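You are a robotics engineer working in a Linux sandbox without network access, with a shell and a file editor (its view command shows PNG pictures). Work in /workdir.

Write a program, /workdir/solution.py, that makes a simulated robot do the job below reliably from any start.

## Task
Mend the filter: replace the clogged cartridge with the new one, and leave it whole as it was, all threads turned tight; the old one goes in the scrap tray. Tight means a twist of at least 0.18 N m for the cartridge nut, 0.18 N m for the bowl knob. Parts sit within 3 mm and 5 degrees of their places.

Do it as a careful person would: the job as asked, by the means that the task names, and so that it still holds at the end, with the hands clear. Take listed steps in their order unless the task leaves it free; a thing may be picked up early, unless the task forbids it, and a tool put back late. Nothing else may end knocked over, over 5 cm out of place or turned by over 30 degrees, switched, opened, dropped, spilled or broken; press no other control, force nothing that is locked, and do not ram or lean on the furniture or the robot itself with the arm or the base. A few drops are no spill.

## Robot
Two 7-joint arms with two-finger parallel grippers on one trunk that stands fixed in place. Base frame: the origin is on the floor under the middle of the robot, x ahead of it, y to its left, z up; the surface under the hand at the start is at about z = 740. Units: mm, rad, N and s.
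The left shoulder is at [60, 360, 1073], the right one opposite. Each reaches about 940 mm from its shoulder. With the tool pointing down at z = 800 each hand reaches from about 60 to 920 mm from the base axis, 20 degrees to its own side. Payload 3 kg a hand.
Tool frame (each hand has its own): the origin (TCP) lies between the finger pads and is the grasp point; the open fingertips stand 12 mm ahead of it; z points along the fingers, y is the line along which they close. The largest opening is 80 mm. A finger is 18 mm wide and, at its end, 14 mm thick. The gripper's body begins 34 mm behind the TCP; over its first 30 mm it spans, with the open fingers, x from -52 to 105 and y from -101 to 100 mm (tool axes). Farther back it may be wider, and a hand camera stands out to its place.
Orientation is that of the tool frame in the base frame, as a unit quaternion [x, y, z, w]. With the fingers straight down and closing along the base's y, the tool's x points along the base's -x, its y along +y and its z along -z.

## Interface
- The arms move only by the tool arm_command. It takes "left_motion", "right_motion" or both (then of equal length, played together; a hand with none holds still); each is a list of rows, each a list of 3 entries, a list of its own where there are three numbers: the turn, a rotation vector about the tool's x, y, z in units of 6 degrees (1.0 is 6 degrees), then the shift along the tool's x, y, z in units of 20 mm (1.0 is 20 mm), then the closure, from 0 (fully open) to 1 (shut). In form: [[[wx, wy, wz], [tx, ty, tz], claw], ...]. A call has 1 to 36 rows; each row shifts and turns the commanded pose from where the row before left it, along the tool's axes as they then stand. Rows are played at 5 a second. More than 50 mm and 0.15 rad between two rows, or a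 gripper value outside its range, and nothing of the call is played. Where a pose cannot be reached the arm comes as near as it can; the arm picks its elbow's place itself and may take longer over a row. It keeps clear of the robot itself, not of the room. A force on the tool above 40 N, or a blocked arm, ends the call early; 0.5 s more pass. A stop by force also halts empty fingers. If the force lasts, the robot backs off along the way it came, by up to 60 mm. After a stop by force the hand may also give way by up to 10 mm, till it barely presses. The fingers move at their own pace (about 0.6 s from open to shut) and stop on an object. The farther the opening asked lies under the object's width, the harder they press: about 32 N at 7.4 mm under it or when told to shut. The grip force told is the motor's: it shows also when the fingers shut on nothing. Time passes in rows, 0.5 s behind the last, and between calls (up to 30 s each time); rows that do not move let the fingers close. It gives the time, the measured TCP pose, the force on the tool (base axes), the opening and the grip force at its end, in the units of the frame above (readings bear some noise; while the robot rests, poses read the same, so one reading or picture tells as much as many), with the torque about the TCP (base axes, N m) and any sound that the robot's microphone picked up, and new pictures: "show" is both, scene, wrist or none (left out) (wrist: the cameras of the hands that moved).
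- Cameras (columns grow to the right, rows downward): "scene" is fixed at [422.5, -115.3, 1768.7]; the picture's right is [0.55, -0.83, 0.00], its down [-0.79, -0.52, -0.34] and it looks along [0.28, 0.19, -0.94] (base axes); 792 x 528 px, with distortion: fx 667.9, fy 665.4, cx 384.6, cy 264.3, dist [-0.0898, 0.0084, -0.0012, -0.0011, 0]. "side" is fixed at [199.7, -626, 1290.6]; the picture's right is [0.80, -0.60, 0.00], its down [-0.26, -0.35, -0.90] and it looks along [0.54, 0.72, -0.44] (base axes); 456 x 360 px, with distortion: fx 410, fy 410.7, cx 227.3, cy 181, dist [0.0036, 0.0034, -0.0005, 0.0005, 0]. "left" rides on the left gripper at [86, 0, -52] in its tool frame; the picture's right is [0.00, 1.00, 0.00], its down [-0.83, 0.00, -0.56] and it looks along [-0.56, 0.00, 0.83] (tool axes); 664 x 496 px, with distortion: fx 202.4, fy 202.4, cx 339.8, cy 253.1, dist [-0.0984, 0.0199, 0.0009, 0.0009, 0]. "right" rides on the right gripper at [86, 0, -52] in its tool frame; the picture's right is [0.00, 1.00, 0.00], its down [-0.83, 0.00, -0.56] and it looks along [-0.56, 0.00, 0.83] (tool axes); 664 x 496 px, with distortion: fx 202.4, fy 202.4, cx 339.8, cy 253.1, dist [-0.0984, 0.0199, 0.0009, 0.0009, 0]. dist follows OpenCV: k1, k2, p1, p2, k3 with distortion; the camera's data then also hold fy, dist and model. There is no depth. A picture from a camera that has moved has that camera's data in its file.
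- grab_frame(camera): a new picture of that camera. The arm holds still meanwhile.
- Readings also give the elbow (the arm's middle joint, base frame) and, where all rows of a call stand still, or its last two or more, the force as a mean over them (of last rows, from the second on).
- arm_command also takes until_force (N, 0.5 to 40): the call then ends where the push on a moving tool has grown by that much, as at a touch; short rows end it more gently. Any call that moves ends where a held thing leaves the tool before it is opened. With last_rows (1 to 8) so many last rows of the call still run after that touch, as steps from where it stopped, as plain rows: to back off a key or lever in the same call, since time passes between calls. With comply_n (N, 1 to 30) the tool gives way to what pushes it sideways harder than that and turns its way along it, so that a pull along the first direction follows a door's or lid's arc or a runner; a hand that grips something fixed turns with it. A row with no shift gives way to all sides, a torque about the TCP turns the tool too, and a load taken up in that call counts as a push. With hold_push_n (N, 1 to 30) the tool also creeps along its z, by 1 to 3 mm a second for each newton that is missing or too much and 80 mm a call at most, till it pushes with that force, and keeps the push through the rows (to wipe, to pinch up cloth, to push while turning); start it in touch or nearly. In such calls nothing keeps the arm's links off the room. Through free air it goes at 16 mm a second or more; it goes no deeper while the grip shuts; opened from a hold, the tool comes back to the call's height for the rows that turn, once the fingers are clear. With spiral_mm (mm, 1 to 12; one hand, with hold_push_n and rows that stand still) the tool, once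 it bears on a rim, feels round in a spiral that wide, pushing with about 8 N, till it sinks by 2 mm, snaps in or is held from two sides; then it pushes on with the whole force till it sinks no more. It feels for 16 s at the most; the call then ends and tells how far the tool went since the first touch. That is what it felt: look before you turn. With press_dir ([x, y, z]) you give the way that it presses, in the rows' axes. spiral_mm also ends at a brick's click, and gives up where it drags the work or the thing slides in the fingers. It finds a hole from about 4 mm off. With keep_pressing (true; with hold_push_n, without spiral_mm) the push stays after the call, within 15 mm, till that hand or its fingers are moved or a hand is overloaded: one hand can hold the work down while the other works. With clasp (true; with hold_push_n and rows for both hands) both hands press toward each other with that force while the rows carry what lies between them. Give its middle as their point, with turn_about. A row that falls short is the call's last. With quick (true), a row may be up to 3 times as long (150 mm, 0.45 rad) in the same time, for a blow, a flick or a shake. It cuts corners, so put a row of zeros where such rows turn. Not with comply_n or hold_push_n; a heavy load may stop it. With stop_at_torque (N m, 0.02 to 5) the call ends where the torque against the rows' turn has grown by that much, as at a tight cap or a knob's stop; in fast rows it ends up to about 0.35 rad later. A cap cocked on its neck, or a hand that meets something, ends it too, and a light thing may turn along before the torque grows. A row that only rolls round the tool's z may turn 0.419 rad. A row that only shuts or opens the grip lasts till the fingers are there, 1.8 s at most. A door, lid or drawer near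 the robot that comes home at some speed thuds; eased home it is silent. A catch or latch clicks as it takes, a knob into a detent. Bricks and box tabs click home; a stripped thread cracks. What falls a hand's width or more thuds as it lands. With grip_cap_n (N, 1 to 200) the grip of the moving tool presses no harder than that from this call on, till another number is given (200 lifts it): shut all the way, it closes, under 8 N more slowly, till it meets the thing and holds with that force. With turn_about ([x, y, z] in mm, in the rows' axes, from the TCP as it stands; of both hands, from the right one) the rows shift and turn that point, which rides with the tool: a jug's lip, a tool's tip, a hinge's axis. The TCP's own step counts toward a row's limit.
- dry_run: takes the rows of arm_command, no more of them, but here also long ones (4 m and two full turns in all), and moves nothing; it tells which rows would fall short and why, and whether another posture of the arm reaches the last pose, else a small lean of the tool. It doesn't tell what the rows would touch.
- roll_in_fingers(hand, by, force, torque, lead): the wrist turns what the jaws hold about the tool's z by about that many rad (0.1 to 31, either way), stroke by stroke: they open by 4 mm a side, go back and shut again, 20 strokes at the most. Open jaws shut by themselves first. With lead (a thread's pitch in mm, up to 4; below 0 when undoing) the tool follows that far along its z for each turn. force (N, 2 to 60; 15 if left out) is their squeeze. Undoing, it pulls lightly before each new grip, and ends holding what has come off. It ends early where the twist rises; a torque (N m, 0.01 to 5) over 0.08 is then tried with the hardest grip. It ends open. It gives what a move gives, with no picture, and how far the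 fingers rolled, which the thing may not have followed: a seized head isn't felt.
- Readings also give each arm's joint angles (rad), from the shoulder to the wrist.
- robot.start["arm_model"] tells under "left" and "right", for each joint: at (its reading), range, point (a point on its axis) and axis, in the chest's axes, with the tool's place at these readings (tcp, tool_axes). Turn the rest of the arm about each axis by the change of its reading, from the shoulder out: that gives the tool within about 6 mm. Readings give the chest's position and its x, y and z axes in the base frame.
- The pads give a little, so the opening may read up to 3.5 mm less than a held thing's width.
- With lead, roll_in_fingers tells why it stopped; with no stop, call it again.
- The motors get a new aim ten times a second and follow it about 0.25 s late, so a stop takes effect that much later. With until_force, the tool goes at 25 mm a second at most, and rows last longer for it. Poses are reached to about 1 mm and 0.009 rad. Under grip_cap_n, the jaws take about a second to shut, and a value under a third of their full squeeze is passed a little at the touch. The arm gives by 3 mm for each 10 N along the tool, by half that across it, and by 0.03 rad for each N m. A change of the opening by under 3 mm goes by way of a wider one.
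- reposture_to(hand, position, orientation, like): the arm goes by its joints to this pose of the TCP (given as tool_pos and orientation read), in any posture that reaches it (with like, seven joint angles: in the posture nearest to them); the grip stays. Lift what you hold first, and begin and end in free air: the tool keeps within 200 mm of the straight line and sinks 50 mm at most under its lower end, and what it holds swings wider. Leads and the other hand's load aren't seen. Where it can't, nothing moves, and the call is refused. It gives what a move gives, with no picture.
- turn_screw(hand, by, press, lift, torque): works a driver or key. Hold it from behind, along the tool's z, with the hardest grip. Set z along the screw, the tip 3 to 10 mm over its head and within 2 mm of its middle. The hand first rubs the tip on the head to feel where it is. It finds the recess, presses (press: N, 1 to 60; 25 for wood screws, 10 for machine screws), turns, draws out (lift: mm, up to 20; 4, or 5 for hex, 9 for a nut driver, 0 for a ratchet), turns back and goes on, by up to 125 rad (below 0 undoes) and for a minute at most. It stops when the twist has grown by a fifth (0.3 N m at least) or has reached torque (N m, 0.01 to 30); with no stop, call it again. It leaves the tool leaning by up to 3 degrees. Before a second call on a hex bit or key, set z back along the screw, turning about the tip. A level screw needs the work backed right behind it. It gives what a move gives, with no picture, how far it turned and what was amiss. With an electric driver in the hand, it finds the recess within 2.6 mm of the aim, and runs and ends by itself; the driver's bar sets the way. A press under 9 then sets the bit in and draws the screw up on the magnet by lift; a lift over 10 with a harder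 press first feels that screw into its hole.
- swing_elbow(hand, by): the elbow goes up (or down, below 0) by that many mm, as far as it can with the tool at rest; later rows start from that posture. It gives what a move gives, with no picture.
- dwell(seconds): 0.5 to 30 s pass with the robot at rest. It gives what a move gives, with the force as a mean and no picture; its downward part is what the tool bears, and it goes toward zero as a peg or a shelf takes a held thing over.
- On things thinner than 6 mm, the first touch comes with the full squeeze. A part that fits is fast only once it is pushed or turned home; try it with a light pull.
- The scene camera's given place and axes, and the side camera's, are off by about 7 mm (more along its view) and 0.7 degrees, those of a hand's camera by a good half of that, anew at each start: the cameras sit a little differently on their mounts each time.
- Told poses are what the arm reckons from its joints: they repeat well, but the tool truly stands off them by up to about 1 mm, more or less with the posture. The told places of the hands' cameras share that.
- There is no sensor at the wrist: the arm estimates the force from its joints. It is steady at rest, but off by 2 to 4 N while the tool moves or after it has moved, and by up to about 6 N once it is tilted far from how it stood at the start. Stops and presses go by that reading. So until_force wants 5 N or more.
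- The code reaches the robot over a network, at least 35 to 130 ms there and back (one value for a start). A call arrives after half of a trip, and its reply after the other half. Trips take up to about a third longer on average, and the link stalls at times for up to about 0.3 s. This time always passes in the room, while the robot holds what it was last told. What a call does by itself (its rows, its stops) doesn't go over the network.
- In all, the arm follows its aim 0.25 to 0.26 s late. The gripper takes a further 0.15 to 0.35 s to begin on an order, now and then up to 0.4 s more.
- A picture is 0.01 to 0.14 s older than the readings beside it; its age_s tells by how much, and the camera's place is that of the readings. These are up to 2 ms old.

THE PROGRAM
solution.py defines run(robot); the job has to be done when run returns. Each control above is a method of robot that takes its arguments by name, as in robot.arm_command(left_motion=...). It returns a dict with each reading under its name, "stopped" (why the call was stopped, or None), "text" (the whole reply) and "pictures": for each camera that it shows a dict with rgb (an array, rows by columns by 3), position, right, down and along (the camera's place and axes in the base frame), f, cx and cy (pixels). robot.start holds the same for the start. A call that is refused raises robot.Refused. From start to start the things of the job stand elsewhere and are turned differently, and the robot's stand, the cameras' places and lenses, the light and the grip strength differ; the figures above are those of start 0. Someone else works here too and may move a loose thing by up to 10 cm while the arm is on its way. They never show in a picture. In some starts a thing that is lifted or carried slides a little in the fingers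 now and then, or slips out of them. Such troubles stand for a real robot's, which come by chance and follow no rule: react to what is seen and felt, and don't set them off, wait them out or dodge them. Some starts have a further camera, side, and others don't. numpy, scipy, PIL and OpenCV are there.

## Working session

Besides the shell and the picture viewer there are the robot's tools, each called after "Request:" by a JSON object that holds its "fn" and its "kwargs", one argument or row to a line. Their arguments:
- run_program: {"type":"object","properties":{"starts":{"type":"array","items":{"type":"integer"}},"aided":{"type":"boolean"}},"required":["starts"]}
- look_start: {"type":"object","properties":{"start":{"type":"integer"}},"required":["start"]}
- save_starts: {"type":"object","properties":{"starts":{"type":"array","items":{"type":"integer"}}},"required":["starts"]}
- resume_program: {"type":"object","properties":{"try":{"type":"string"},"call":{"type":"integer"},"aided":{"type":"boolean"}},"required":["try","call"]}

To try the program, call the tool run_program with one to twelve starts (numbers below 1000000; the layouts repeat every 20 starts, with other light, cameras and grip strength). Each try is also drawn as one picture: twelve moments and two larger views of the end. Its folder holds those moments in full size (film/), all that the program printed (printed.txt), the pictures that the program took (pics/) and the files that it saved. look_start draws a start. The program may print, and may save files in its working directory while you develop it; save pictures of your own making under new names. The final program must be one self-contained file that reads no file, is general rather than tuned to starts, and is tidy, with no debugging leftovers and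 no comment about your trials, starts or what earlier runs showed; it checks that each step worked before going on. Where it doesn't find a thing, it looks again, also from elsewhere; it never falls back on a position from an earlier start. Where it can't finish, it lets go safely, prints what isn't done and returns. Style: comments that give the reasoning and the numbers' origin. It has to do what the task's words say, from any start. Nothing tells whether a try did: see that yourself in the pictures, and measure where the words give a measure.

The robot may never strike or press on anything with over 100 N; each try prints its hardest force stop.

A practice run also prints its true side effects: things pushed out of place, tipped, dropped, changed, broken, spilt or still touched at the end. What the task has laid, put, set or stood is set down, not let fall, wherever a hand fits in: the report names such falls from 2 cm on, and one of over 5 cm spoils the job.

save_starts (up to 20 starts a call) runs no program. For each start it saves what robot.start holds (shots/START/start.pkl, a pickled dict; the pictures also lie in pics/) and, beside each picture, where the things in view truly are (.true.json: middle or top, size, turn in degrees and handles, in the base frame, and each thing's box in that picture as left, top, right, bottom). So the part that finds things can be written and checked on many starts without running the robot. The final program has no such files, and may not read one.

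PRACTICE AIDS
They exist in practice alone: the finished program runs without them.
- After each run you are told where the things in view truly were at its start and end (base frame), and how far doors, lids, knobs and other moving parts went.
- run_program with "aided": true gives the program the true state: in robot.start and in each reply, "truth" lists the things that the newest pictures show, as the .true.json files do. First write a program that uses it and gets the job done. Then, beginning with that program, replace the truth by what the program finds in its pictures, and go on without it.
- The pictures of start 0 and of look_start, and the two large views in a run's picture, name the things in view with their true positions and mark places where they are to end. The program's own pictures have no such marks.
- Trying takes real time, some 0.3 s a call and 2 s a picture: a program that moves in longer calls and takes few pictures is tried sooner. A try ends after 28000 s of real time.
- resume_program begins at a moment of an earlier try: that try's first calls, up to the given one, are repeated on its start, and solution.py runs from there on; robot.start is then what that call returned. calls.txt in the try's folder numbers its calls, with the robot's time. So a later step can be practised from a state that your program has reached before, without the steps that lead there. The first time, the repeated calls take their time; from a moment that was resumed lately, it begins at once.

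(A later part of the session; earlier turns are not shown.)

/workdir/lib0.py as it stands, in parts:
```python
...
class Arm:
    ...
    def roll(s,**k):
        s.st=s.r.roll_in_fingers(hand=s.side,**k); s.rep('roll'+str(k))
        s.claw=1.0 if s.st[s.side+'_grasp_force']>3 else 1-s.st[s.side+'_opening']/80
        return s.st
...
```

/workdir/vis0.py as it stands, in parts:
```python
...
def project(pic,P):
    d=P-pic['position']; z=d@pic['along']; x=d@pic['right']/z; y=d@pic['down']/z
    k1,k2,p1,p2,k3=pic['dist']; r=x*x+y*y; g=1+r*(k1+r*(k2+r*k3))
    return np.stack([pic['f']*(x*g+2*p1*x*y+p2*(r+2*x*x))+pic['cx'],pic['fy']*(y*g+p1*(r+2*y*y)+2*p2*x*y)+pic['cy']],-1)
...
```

View /workdir/v/a.png

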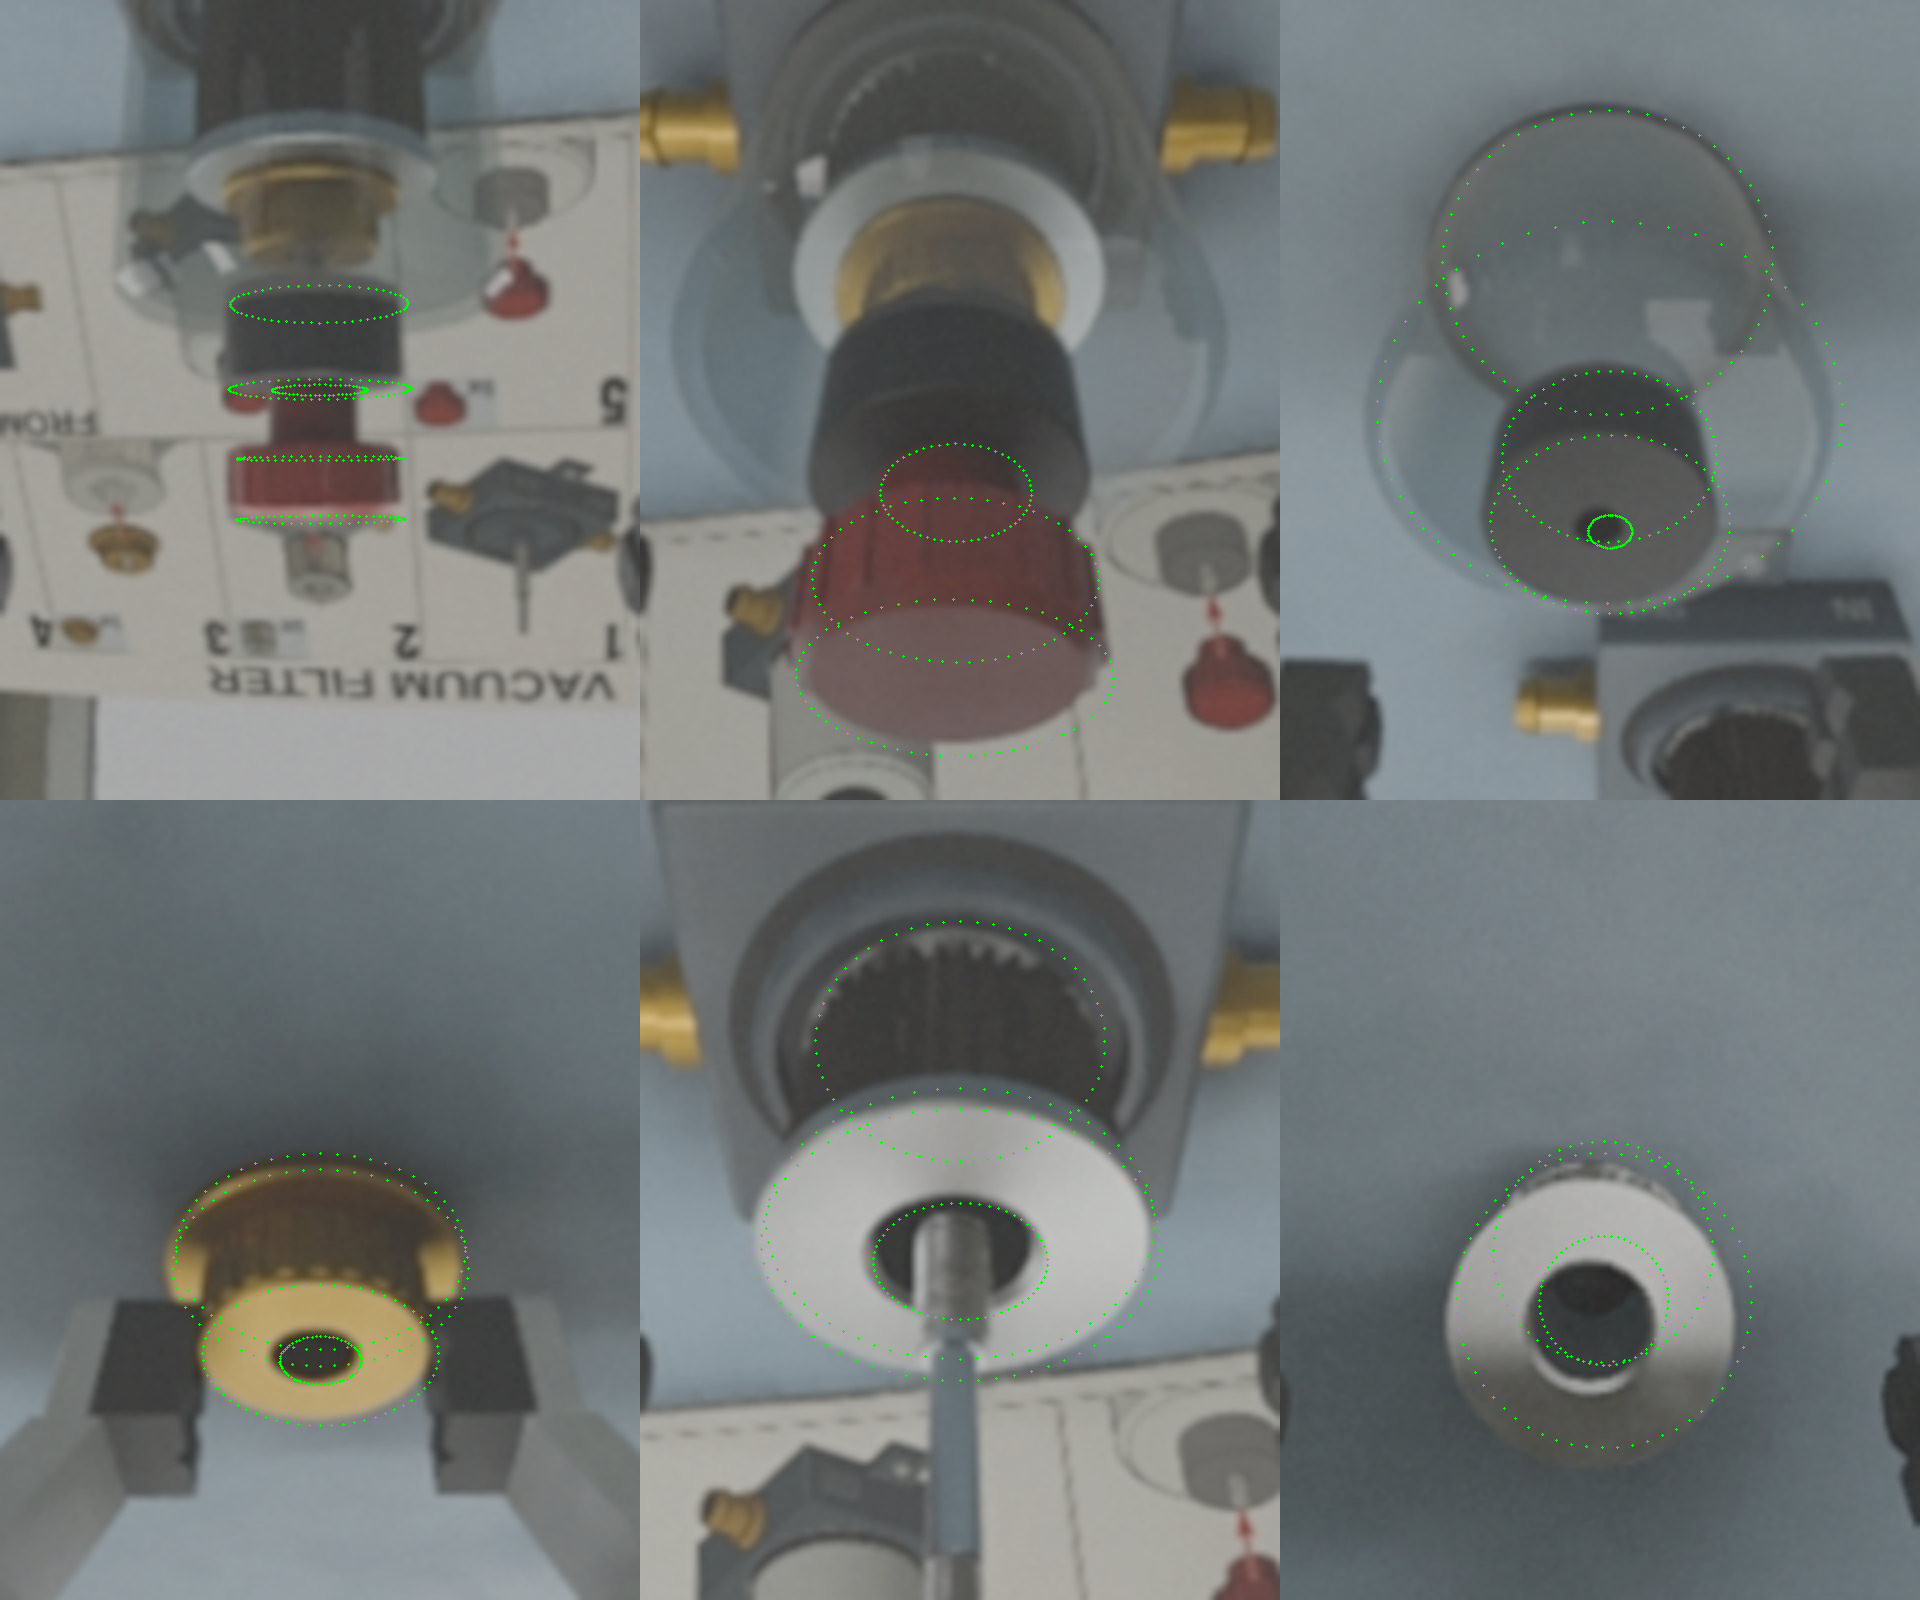

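```bash
cd /workdir; mkdir -p src; cat > src/a_head.py <<'E'
"""Replace the cartridge of the vacuum filter.

The leaflet's order on the head's stud is: cartridge, nut, bowl, knob.  The
right hand takes these off, stands the good ones on the bench and the clogged
cartridge in the scrap tray; the left hand fits the new cartridge; the right
hand puts the rest back and tightens both threads.

Units are mm, rad, N and N m, in the base frame.  A part's place is always the
middle of its foot.
"""
import math
from dataclasses import dataclass, replace

import cv2
import numpy as np
from scipy import ndimage
from scipy.optimize import least_squares
from scipy.spatial.transform import Rotation

# ------------------------------------------------------------------ the things

BENCH = 740.0                # given with the robot
STUD_TIP = BENCH + 137.0     # a 107 mm stud on a head 30 mm high
PORT_RADIUS, PORT_Z = 68.0, BENCH + 18.0     # the head's two brass ports
TRAY_FLOOR, TRAY_RIM = BENCH + 4.0, BENCH + 35.0
PITCH = 1.0                  # of both threads
THREAD = 6.3                 # length of either thread that is in use
UP = np.array([0.0, 0.0, 1.0])


@dataclass(frozen=True)
class Part:
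    """A round part, with its measures taken from its foot."""
    name: str
    colour: str      # of its top
    drums: tuple     # its opaque cylinders: (radius, from, to), upward
    bore: float      # radius of the hole in its top, 0 for none
    radius: float    # over all
    seat: float      # z of its foot in the whole filter
    hold: float      # height of the TCP in a good grip

    @property
    def height(self):
        return self.drums[-1][2]

    @property
    def width(self):
        """Between the fingers: each part is held by its top drum."""
        return 2 * self.drums[-1][0]


# The fingertips stand 12 mm ahead of the TCP: 'hold' keeps them 2 mm over the
# bowl's dome and the nut's flange.
KNOB = Part("bowl knob", "red", ((9, 0, 14), (16.6, 14, 25.5)), 0, 17, BENCH + 126, 19)
BOWL = Part("filter bowl", "black", ((19, 78, 96),), 3.7, 42.5, BENCH + 30, 94.5)
NUT = Part("cartridge nut", "brass", ((20, 0, 3), (14.3, 3, 16)), 5.3, 20, BENCH + 82, 17.5)
NEW = Part("new cartridge", "steel", ((27.5, 0, 52),), 11.8, 27.5, BENCH + 30, 42)
OLD = replace(NEW, name="clogged cartridge")


class Trouble(Exception):
    """A step has failed."""


class Slipped(Trouble):
    """The part has left the fingers."""


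def at(place, z):
    return np.array([place[0], place[1], z], float)


def apart(a, b):
    """Distance seen from above."""
    return math.hypot(a[0] - b[0], a[1] - b[1])


def turn(rotvec):
    return Rotation.from_rotvec(rotvec).as_matrix()


def ramp(x, low, high):
    return np.clip((x - low) / (high - low), 0.0, 1.0)


E
cat > src/b_vision.py <<'E'
# ---------------------------------------------------------------------- seeing

CELL = 2.0      # of the plan of the bench, which covers what the arms reach
PLAN_X, PLAN_Y = np.meshgrid(np.arange(200.0, 1050.0, CELL),
                             np.arange(-640.0, 600.0, CELL), indexing="ij")
BENCH_RGB = np.array([100.0, 118.0, 130.0])


class View:
    """One picture, with its camera's pose and its colours evened out."""

    def __init__(self, picture, mount=np.zeros(6)):
        self.picture = picture
        self.set_mount(mount)
        # Exposure and colour cast differ, so the bench serves as the grey card:
        # it is the bluer half of what shows where the bench top lies.
        rgb = picture["rgb"].astype(np.float32)
        floor = np.dstack([PLAN_X, PLAN_Y, 0 * PLAN_X + BENCH])[40:300:6, ::6]
        uv = self.project(floor.reshape(-1, 3))
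        shown = self.sample(rgb, uv[self.inside(uv)])
        blue = (shown[:, 2] - shown[:, 0]) / (shown.sum(1) + 30)
        self.rgb = rgb * (BENCH_RGB / np.median(shown[blue >= np.median(blue)], 0)).astype(np.float32)
        # Edges are taken from log brightness and two chroma channels, so that
        # those in the hand's shadow count like the others.
        r, g, b = cv2.split(np.log(cv2.GaussianBlur(self.rgb, (0, 0), 0.8) + 25))
        tones = np.dstack([(r + g + b) / 3, 1.5 * (r - g), 1.5 * (g - b)])
        self.slopes = [cv2.Sobel(tones, -1, dx, 1 - dx, scale=0.125) for dx in (1, 0)]

    def set_mount(self, mount):
        """Correct the told pose by a shift and a turn in the camera's axes."""
        axes = np.column_stack([self.picture[k] for k in ("right", "down", "along")])
        self.eye = np.asarray(self.picture["position"], float) + axes @ mount[:3]
        self.axes = axes @ turn(mount[3:])

    def project(self, points):
        pic = self.picture
        x, y, z = np.moveaxis((points - self.eye) @ self.axes, -1, 0)
        # The lens model holds only within the field of view.
        unseen = np.hypot(x, y) > z * 1.1 * pic["rgb"].shape[1] / pic["f"]
        x, y = x / np.maximum(z, 1), y / np.maximum(z, 1)
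        k1, k2, p1, p2, k3 = pic.get("dist", np.zeros(5))
        rr = x * x + y * y
        gain = 1 + rr * (k1 + rr * (k2 + rr * k3))
        u = pic["f"] * (x * gain + 2 * p1 * x * y + p2 * (rr + 2 * x * x)) + pic["cx"]
        v = pic.get("fy", pic["f"]) * (y * gain + p1 * (rr + 2 * y * y) + 2 * p2 * x * y) + pic["cy"]
        return np.where(unseen[..., None], -99.0, np.stack([u, v], -1))

    def inside(self, uv):
        return np.all((uv >= 0) & (uv <= np.array(self.picture["rgb"].shape[1::-1]) - 1), -1)

    @staticmethod
    def sample(image, uv):
        grid = uv.reshape(-1, uv.shape[-2], 2).astype(np.float32)
        return cv2.remap(image, grid, None, cv2.INTER_LINEAR).reshape(uv.shape[:-1] + (-1,))

    def colours(self, points):
        return self.sample(self.rgb, self.project(points))

    def plan(self, z):
        """The picture redrawn from above; it is true for what lies at height z."""
        return self.colours(np.dstack([PLAN_X, PLAN_Y, 0 * PLAN_X + z]))

    def across(self, points, tangents):
        """Pixels of points on an outline, and the outline's normals there."""
        uv = self.project(points)
        along = self.project(points + 0.2 * tangents) - uv
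        along /= np.linalg.norm(along, axis=-1, keepdims=True) + 1e-9
        return uv, along[..., ::-1] * [1, -1]

    def edge(self, uv, normals):
        """How plain an edge crosses the normals at these pixels, from 0 to 1."""
        slope = sum(self.sample(s, uv) * normals[..., i, None] for i, s in enumerate(self.slopes))
        power = (slope ** 2).sum(-1)
        return np.sqrt(power / (power + 0.08 ** 2))      # grain is about 0.01


def likeness(rgb, colour):
    """How well evened-out pixels match a colour, from 0 to 1."""
    light = rgb.sum(-1) / 3
    red = (rgb[..., 0] - rgb[..., 1]) / (3 * light + 20)
    yellow = (rgb[..., 1] - rgb[..., 2]) / (3 * light + 20)
    plain = ramp(np.hypot(red, yellow), 0.10, 0.07) * (light > 0)
    if colour == "red":
        return ramp(red - 1.5 * np.maximum(yellow, 0), 0.03, 0.09)
    if colour == "brass":
        return ramp(yellow, 0.05, 0.11) * ramp(red, 0.0, 0.04)
    if colour == "black":
        return plain * ramp(light, 110, 85)
    if colour == "bench":
        return ramp(red + yellow, -0.015, -0.04) * ramp(light, 45, 65)
    return plain      # steel mirrors the room, so it may be of any brightness


def outline(part, eye):
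    """The edges that show of an upright part at the origin: points, tangents."""
    angle = np.linspace(0, 2 * np.pi, 48, endpoint=False)
    out = np.column_stack([np.cos(angle), np.sin(angle), 0 * angle])
    around = np.cross(UP, out)
    edges = []
    for radius, low, high in part.drums:
        near = out @ eye > radius
        edges.append((radius * out + high * UP, around))
        edges.append((radius * out[near] + low * UP, around[near]))
        if near.any():
            spread = math.acos(radius / math.hypot(eye[0], eye[1]))
            for a in math.atan2(eye[1], eye[0]) + np.array([-spread, spread]):
                flank = [(radius * math.cos(a), radius * math.sin(a), z)
                         for z in np.arange(low + 2, high, 5)]
                edges.append((np.array(flank), np.tile(UP, (len(flank), 1))))
    if part.bore:
        edges.append((part.bore * out[::2] + part.height * UP, around[::2]))
    if part is BOWL:      # its rim shows all round through the clear wall
        edges.append(((part.radius - 0.5) * out + UP, around))
    points, tangents = map(np.concatenate, zip(*edges))
    shown = ~hidden(part, points, eye)
    return points[shown], tangents[shown]


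def hidden(part, points, eye):
    """Which points an upright part at the origin hides from an eye above it."""
    ray = eye - points
    nearest = -(points[:, :2] * ray[:, :2]).sum(1) / ((ray[:, :2] ** 2).sum(1) + 1e-9)
    result = np.zeros(len(points), bool)
    for radius, low, high in part.drums:
        enter = np.maximum((low - points[:, 2]) / ray[:, 2], 0)
        leave = (high - 0.3 - points[:, 2]) / ray[:, 2]
        passing = points + ray * np.clip(nearest, enter, leave)[:, None]
        result |= (leave > enter) & (np.hypot(*passing[:, :2].T) < radius - 0.3)
    return result


def lattice(reach, step, *directions):
    """All sums of multiples of step, up to reach, along the directions."""
    ticks = step * np.arange(-round(reach / step), round(reach / step) + 1)
    return np.stack(np.meshgrid(*[ticks] * len(directions)), -1).reshape(-1, len(directions)) @ directions


def top_face(part):
    """Points on the part's top, between its bore and its rim."""
    angle = np.linspace(0, 2 * np.pi, 16, endpoint=False)
    radius = 0.25 * part.bore + 0.75 * part.width / 2
    return np.column_stack([radius * np.cos(angle), radius * np.sin(angle), 0 * angle + part.height])


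def best_match(view, part, feet, tilt=np.eye(3)):
    """The one of these places where outline and colour fit best, and how well."""
    points, tangents = outline(part, (view.eye - feet.mean(0)) @ tilt)
    edges = view.edge(*view.across(feet[:, None] + points @ tilt.T, tangents @ tilt.T))
    colour = likeness(view.colours(feet[:, None] + top_face(part) @ tilt.T), part.colour)
    scores = edges.mean(1) * (0.5 + 0.5 * colour.mean(1))
    return feet[scores.argmax()], scores.max()


def match(view, part, foot, reach, directions=np.eye(3)[:2], tilt=np.eye(3)):
    """Search round a place, coarsely and then finely; level unless told otherwise."""
    foot, _ = best_match(view, part, foot + lattice(reach, 1.0, *directions), tilt)
    return best_match(view, part, foot + lattice(1.2, 0.2, *directions), tilt)


def ring_mean(plan, inner, outer):
    """At each cell of a plan, its mean over a ring round that cell."""
    ticks = CELL * np.arange(-round(outer / CELL), round(outer / CELL) + 1)
    radius = np.hypot(*np.meshgrid(ticks, ticks))
    kernel = ((radius >= inner) & (radius <= outer)).astype(np.float32)
    return cv2.filter2D(plan.astype(np.float32), -1, kernel / kernel.sum())


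def peaks(score, count):
    """Places of a plan's highest summits."""
    cells = np.argwhere((score == ndimage.maximum_filter(score, 11)) & (score > 0.01))
    cells = sorted(map(tuple, cells), key=lambda cell: -score[cell])[:count]
    return [np.array([PLAN_X[cell], PLAN_Y[cell]]) for cell in cells]


def find_filter(views):
    """The stud's place: a red disc at the knob's height, between two brass ports.

    The leaflet shows the like, but not at heights on which the views agree."""
    knob, brass = 0, 0
    for view in views:
        red = likeness(view.plan(KNOB.seat + 22), "red")
        knob += ring_mean(red, 0, 15) * (1 - ring_mean(red, 22, 36)) ** 2
        brass += ring_mean(likeness(view.plan(PORT_Z), "brass"), 0, 12)
    ports = 0
    for angle in np.arange(0, np.pi, np.pi / 18):
        step = np.round(PORT_RADIUS / CELL * np.array([np.cos(angle), np.sin(angle)])).astype(int)
        ports = np.maximum(ports, np.roll(brass, step, (0, 1)) * np.roll(brass, -step, (0, 1)))
    score = knob * np.sqrt(np.maximum(ports, 0))
    return peaks(score, 1)[0] if score.max() > 0.3 else None


def find_tray(view):
    """The middle of the scrap tray, a red patch of 140 by 130 mm."""
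    red = likeness(view.plan(TRAY_RIM - 8), "red") > 0.5
    red = cv2.morphologyEx(red.astype(np.uint8), cv2.MORPH_CLOSE, np.ones((3, 3)))
    for contour in cv2.findContours(red, cv2.RETR_EXTERNAL, cv2.CHAIN_APPROX_SIMPLE)[0]:
        (column, row), sides, _ = cv2.minAreaRect(contour)
        if 115 < CELL * min(sides) and CELL * max(sides) < 175 \
                and cv2.contourArea(contour) > 0.6 * sides[0] * sides[1]:
            return np.array([PLAN_X[0, 0] + CELL * row, PLAN_Y[0, 0] + CELL * column])
    return None


def find_upright(view, part, allowed, floor=BENCH):
    """Places where the part may stand, within a mask of the plan: (foot, score), best first."""
    plan = view.plan(floor + part.height)
    tones = np.log(cv2.GaussianBlur(plan, (0, 0), 0.7) + 25)
    slope_x, slope_y = (cv2.Sobel(tones, -1, dx, 1 - dx, scale=0.125) for dx in (0, 1))
    rims = 0
    radii = [r for r in (part.width / 2, part.bore) if r > 5 * CELL]
    for angle in np.arange(0, 2 * np.pi, np.pi / 12):
        out = np.array([np.cos(angle), np.sin(angle)])
        edge = np.minimum(np.linalg.norm(slope_x * out[0] + slope_y * out[1], axis=-1), 0.15)
        for radius in radii:
            rims += np.roll(edge, -np.round(radius / CELL * out).astype(int), (0, 1))
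    colour = ring_mean(likeness(plan, part.colour), part.bore + 2, part.width / 2 - 2)
    found = [match(view, part, at(place, floor), 4) for place in peaks(rims * colour * allowed, 8)]
    return sorted(found, key=lambda item: -item[1])


def calibrate(views, stud, doubt):
    """A hand camera's mounting error and the stud's place, from views of the whole filter.

    The error turns with the hand and the stud doesn't, so views from several
    sides tell the two apart.  doubt is how far off the given place may be."""
    spread = np.array([3.0] * 3 + [0.006] * 3 + [doubt] * 2)      # as told of the mounts

    def solve(guess, targets):
        def misses(x):
            result = [0.3 * x / spread]
            for view, points, pixels, normals in targets:
                view.set_mount(x[:6])
                off = view.project(points + at(stud + x[6:], 0)) - pixels
                result.append((off * normals).sum(-1))
            return np.concatenate(result)
        x = least_squares(misses, guess, x_scale=spread, loss="soft_l1", f_scale=0.5).x
        misses(x)
        return x

    # First from where the knob shows in each view, then from all the edges.
    targets = []
    for view in views:
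        foot, _ = match(view, KNOB, at(stud, KNOB.seat), 12)
        targets.append((view, (KNOB.seat + 20) * UP, view.project(foot + 20 * UP), np.eye(2)))
    x = solve(np.zeros(8), targets)
    for reach in (3.0, 2.0, 1.5):
        targets = []
        for view in views:
            base = at(stud + x[6:], 0)
            points, tangents = stack_outline(view.eye - base)
            uv, normals = view.across(points + base, tangents)
            steps = np.arange(-reach, reach + 0.1, 0.125)
            edges = view.edge(uv + steps[:, None, None] * normals, normals)
            best = steps[edges.argmax(0)]
            good = (edges.max(0) > 0.4) & (abs(best) < reach)
            targets.append((view, points[good], (uv + best[:, None] * normals)[good], normals[good]))
        x = solve(x, targets)
    return x[:6], stud + x[6:]


def stack_outline(eye):
    """The edges that show of the whole filter, from the cartridge's top upward."""
    stack = (OLD, NUT, BOWL, KNOB)
    edges = []
    for part in stack:
        points, tangents = outline(part, eye - part.seat * UP)
        edges.append((points + part.seat * UP, tangents))
    points, tangents = map(np.concatenate, zip(*edges))
    shown = points[:, 2] >= NUT.seat
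    for part in stack:
        shown &= ~hidden(part, points - part.seat * UP, eye - part.seat * UP)
    return points[shown], tangents[shown]


E
cat > tv1.py <<'E'
import pickle,json,glob,time
exec(open('src/a_head.py').read()+open('src/b_vision.py').read())
np.set_printoptions(precision=3,suppress=True)
L=lambda f:pickle.load(open('runs/'+f+'.pkl','rb'))
t=time.time()
m,s=calibrate([View(L('002_start0/b%d'%i)['pic']) for i in range(4)],np.array([703.,18]),10); print(m,s,time.time()-t)
for f,p,c in [('002_start0/d0',KNOB,(700,20,866)),('002_start0/a0',KNOB,(700,20,866)),('004_start0/f3',KNOB,(540,-180,740)),('004_start0/g5',BOWL,(541,-29,740)),('004_start0/g0',BOWL,(700,20,770)),('004_start0/g2',BOWL,(700,20,770)),('004_start0/h1',NUT,(700,20,822)),('004_start0/h2',NUT,(700,20,822)),('004_start0/h4',NUT,(700,20,822)),('005_start0/f3',NUT,(480,170,740)),('005_start0/g1',NEW,(700,20,770)),('006_start0/a0',NEW,(700,20,770))]:
    v=View(L(f)['pic'],m); r=match(v,p,np.array(c,float),10); r3=match(v,p,np.array(c,float),4,np.eye(3)); print(f,p.name,r[0]-c,round(r[1],2),r3[0]-c,round(r3[1],2))
for s in range(20):
    st=pickle.load(open(f'shots/{s}/start.pkl','rb'))
    th={}
    for f in glob.glob(f'shots/{s}/pics/*.true.json'):
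        for t in json.load(open(f))['things']: th[t['name']]=np.array(t.get('centre',t.get('top')))
    vs=[View(p) for k,p in st['pictures'].items() if k!='side']
    t=time.time(); F=find_filter(vs); F1=find_filter(vs[:1]); T=find_tray(vs[0])
    c=find_upright(vs[0],NEW,np.hypot(PLAN_X-F[0],PLAN_Y-F[1])>70)
    print(s,F-th['bowl knob'][:2],None if F1 is None else F1-th['bowl knob'][:2],None if T is None else T-th['scrap tray'][:2],[(np.round(x[0][:2]-th['new cartridge'][:2]).tolist(),round(float(x[1]),2)) for x in c[:2]],round(time.time()-t,1))
E
python3 tv1.py
```

```text
[-0.187  4.85  -0.674  0.025  0.011  0.002] [700.075  19.956] 0.22440791130065918
002_start0/d0 bowl knob [1.2 0.  0. ] 0.54 [0.8 0.  0.4] 0.55
002_start0/a0 bowl knob [-3.  0.  0.] 0.87 [-4.4  0.   3.2] 0.88
004_start0/f3 bowl knob [0.2 0.2 0. ] 0.81 [-0.6  0.   1.2] 0.82
004_start0/g5 filter bowl [ 0.6 -0.6  0. ] 0.63 [-0.2 -0.6  1.4] 0.64
004_start0/g0 filter bowl [ 0.8 -0.4  0. ] 0.58 [ 0.  -0.4  1.4] 0.58
004_start0/g2 filter bowl [ 2.  -0.2  0. ] 0.42 [1.  0.  0.8] 0.44
004_start0/h1 cartridge nut [ 0.4 -0.2  0. ] 0.83 [ 2.   0.  -2.8] 0.83
004_start0/h2 cartridge nut [2. 0. 0.] 0.8 [1.8 0.  0.2] 0.8
004_start0/h4 cartridge nut [3.  0.2 0. ] 0.68 [ 5.2  0.  -1.2] 0.7
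005_start0/f3 cartridge nut [ 0.8 -0.2  0. ] 0.86 [ 0.2 -0.4  0.8] 0.86
005_start0/g1 new cartridge [ 1.8 -0.2  0. ] 0.68 [ 2.8 -0.4 -1.4] 0.7
006_start0/a0 new cartridge [-0.8 -0.6  0. ] 0.92 [-0.8 -0.6 -0.4] 0.92
0 [ 4. -2.] [8. 0.] None [([5.0, -0.0], 0.75), ([231.0, -463.0], 0.71)] 0.7
1 [-4.  2.] [-6.  4.] [-10.   7.] [([-5.0, 4.0], 0.86), ([-5.0, 4.0], 0.86)] 0.8
2 [12.  8.] None None [([24.0, 10.0], 0.8), ([210.0, -321.0], 0.78)] 0.8
3 [-2.  4.] [-12.  10.] [-10.  13.] [([-13.0, 10.0], 0.8), ([219.0, -242.0], 0.77)] 0.6
4 [-4.  4.] [-10.   6.] [-11.  17.] [([-8.0, 5.0], 0.82), ([223.0, -390.0], 0.77)] 0.6
5 [-6.  0.] [-10.   0.] [-12.   1.] [([252.0, -293.0], 0.79), ([-10.0, 2.0], 0.78)] 0.6
6 [ 0. -4.] [  0. -12.] [ -3. -12.] [([1.0, -12.0], 0.79), ([127.0, -268.0], 0.76)] 0.6
7 [2. 2.] [10.  8.] [11.  9.] [([10.0, 10.0], 0.82), ([10.0, 10.0], 0.82)] 0.6
8 [-2.  2.] [12.  4.] [12. -5.] [([11.0, 8.0], 0.78), ([-3.0, -4.0], 0.4)] 0.6
9 [-2. -4.] [-20.  10.] [-22.  14.] [([-17.0, 6.0], 0.8), ([194.0, -408.0], 0.75)] 0.7
10 [-2.  2.] [-2.  8.] [-4.  5.] [([-1.0, 13.0], 0.78), ([273.0, -555.0], 0.72)] 0.6
11 [2. 4.] [ 4. 12.] [ 5. 14.] [([5.0, 12.0], 0.86), ([5.0, 12.0], 0.86)] 0.6
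12 [ 4. -6.] [12. -4.] [10. -2.] [([10.0, -5.0], 0.83), ([10.0, -5.0], 0.83)] 0.8
13 [-6.  2.] [-10.   0.] None [([-7.0, 1.0], 0.86), ([-7.0, 1.0], 0.86)] 0.8
14 [-4.  6.] [-14.  12.] [-16.  11.] [([-14.0, 12.0], 0.81), ([207.0, -352.0], 0.7)] 0.7
15 [ 4. -4.] [16.  8.] [ 2.808 22.958] [([20.0, 8.0], 0.89), ([20.0, 8.0], 0.89)] 0.6
16 [-4.  0.] [-2.  6.] [-4.  8.] [([-4.0, 7.0], 0.77), ([306.0, -441.0], 0.71)] 0.6
17 [-4. -8.] [  0. -14.] [  3. -17.] [([1.0, -13.0], 0.84), ([1.0, -13.0], 0.84)] 0.6
18 [0. 4.] [4. 8.] [ 7. 12.] [([3.0, 8.0], 0.87), ([453.0, -38.0], 0.77)] 0.6
19 [-2.  2.] [18.  6.] [21.  3.] [([17.0, 8.0], 0.79), ([187.0, -236.0], 0.71)] 0.6
```

```bash
cd /workdir; cat > tv2.py <<'E'
import pickle,json,glob,time
exec(open('src/a_head.py').read()+open('src/b_vision.py').read())
np.set_printoptions(precision=3,suppress=True)
L=lambda f:pickle.load(open('runs/'+f+'.pkl','rb'))
for names in (['a0','b1','b3','d0'],['a0','b0','b1','b2','b3','d0'],['a0','b0','b1','b2','b3','c0','d0']):
    m,s=calibrate([View(L('002_start0/'+i)['pic']) for i in names],np.array([703.,18]),10); print(m,s)
ims=[]
for f,p,c in [('002_start0/d0',KNOB,(700,20,866)),('002_start0/c0',KNOB,(700,20,866)),('002_start0/c0',BOWL,(700,20,770)),('002_start0/b1',KNOB,(700,20,866)),('004_start0/f1',KNOB,(700,20,920)),('004_start0/f3',KNOB,(540,-180,740)),('004_start0/g5',BOWL,(541,-29,740)),('004_start0/g3',BOWL,(700,20,906.3)),('004_start0/g2',BOWL,(700,20,770)),('004_start0/h0',NUT,(700,20,822)),('004_start0/h2',NUT,(700,20,822)),('004_start0/h4',NUT,(700,20,822)),('005_start0/f3',NUT,(480,170,740)),('005_start0/g1',NEW,(700,20,770)),('006_start0/a0',NEW,(700,20,770))]:
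    v=View(L(f)['pic'],m); r=match(v,p,np.array(c,float),10); r3=match(v,p,np.array(c,float),4,np.eye(3)); print(f,p.name,r[0]-c,round(r[1],2),r3[0]-c,round(r3[1],2))
    c=np.array(c,float); uv=v.project(outline(p,v.eye-c)[0]+c); lo=uv.min(0); hi=uv.max(0); sz=max(hi-lo)+10; sc=380/sz; o=(lo+hi)/2-sz/2
    im=cv2.warpAffine(v.picture['rgb'][:,:,::-1],np.array([[sc,0,-o[0]*sc],[0,sc,-o[1]*sc]]),(380,380),flags=cv2.INTER_CUBIC)
    im=(255*(im/255.)**0.7).astype('u1')
    for u in (uv-o)*sc: cv2.circle(im,tuple(np.round(u).astype(int)),1,(0,255,0),-1)
    ims.append(im)
cv2.imwrite('v/a.png',np.vstack([np.hstack(ims[i:i+5]) for i in range(0,15,5)]))
E
python3 tv2.py
```

```text
[13.325  4.167  1.617  0.009 -0.081  0.137] [700.072  19.852]
[12.463  4.088  1.024  0.01  -0.075  0.129] [700.109  19.819]
[ 0.342  1.71  -1.454  0.002  0.007  0.005] [700.178  19.953]
002_start0/d0 bowl knob [ 1.  -0.4  0. ] 0.49 [-1.2  0.   1.4] 0.53
002_start0/c0 bowl knob [8.2 0.4 0. ] 0.85 [ 5.2  0.  -0.2] 0.85
002_start0/c0 filter bowl [-2.8  0.   0. ] 0.59 [-2.4  0.4 -0.2] 0.59
002_start0/b1 bowl knob [ 0.  -0.4  0. ] 0.82 [-0.4 -2.2  2.4] 0.82
004_start0/f1 bowl knob [ 1.6 -0.2  0. ] 0.42 [0.2 0.  1. ] 0.43
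004_start0/f3 bowl knob [0.  0.2 0. ] 0.8 [-1.4  0.   1.8] 0.81
004_start0/g5 filter bowl [ 0.8 -0.6  0. ] 0.66 [ 0.8 -0.6 -0.2] 0.66
004_start0/g3 filter bowl [ 2.6 -0.2  0. ] 0.61 [ 1.  -0.2  1.4] 0.68
004_start0/g2 filter bowl [ 2.  -0.2  0. ] 0.46 [ 1.6 -0.2  0.6] 0.47
004_start0/h0 cartridge nut [-0.8  0.   0. ] 0.64 [ 5.2  0.  -2.4] 0.67
004_start0/h2 cartridge nut [1.4 0.  0. ] 0.8 [0.6 0.  1. ] 0.8
004_start0/h4 cartridge nut [3.4 0.  0. ] 0.71 [ 5.2  0.2 -1.6] 0.72
005_start0/f3 cartridge nut [ 0.6 -0.2  0. ] 0.85 [ 0.2 -0.2  0.8] 0.85
005_start0/g1 new cartridge [ 1.8 -0.2  0. ] 0.68 [ 0.  -0.2  0.8] 0.68
006_start0/a0 new cartridge [-0.8 -0.6  0. ] 0.92 [-0.8 -0.8  0.4] 0.92
```

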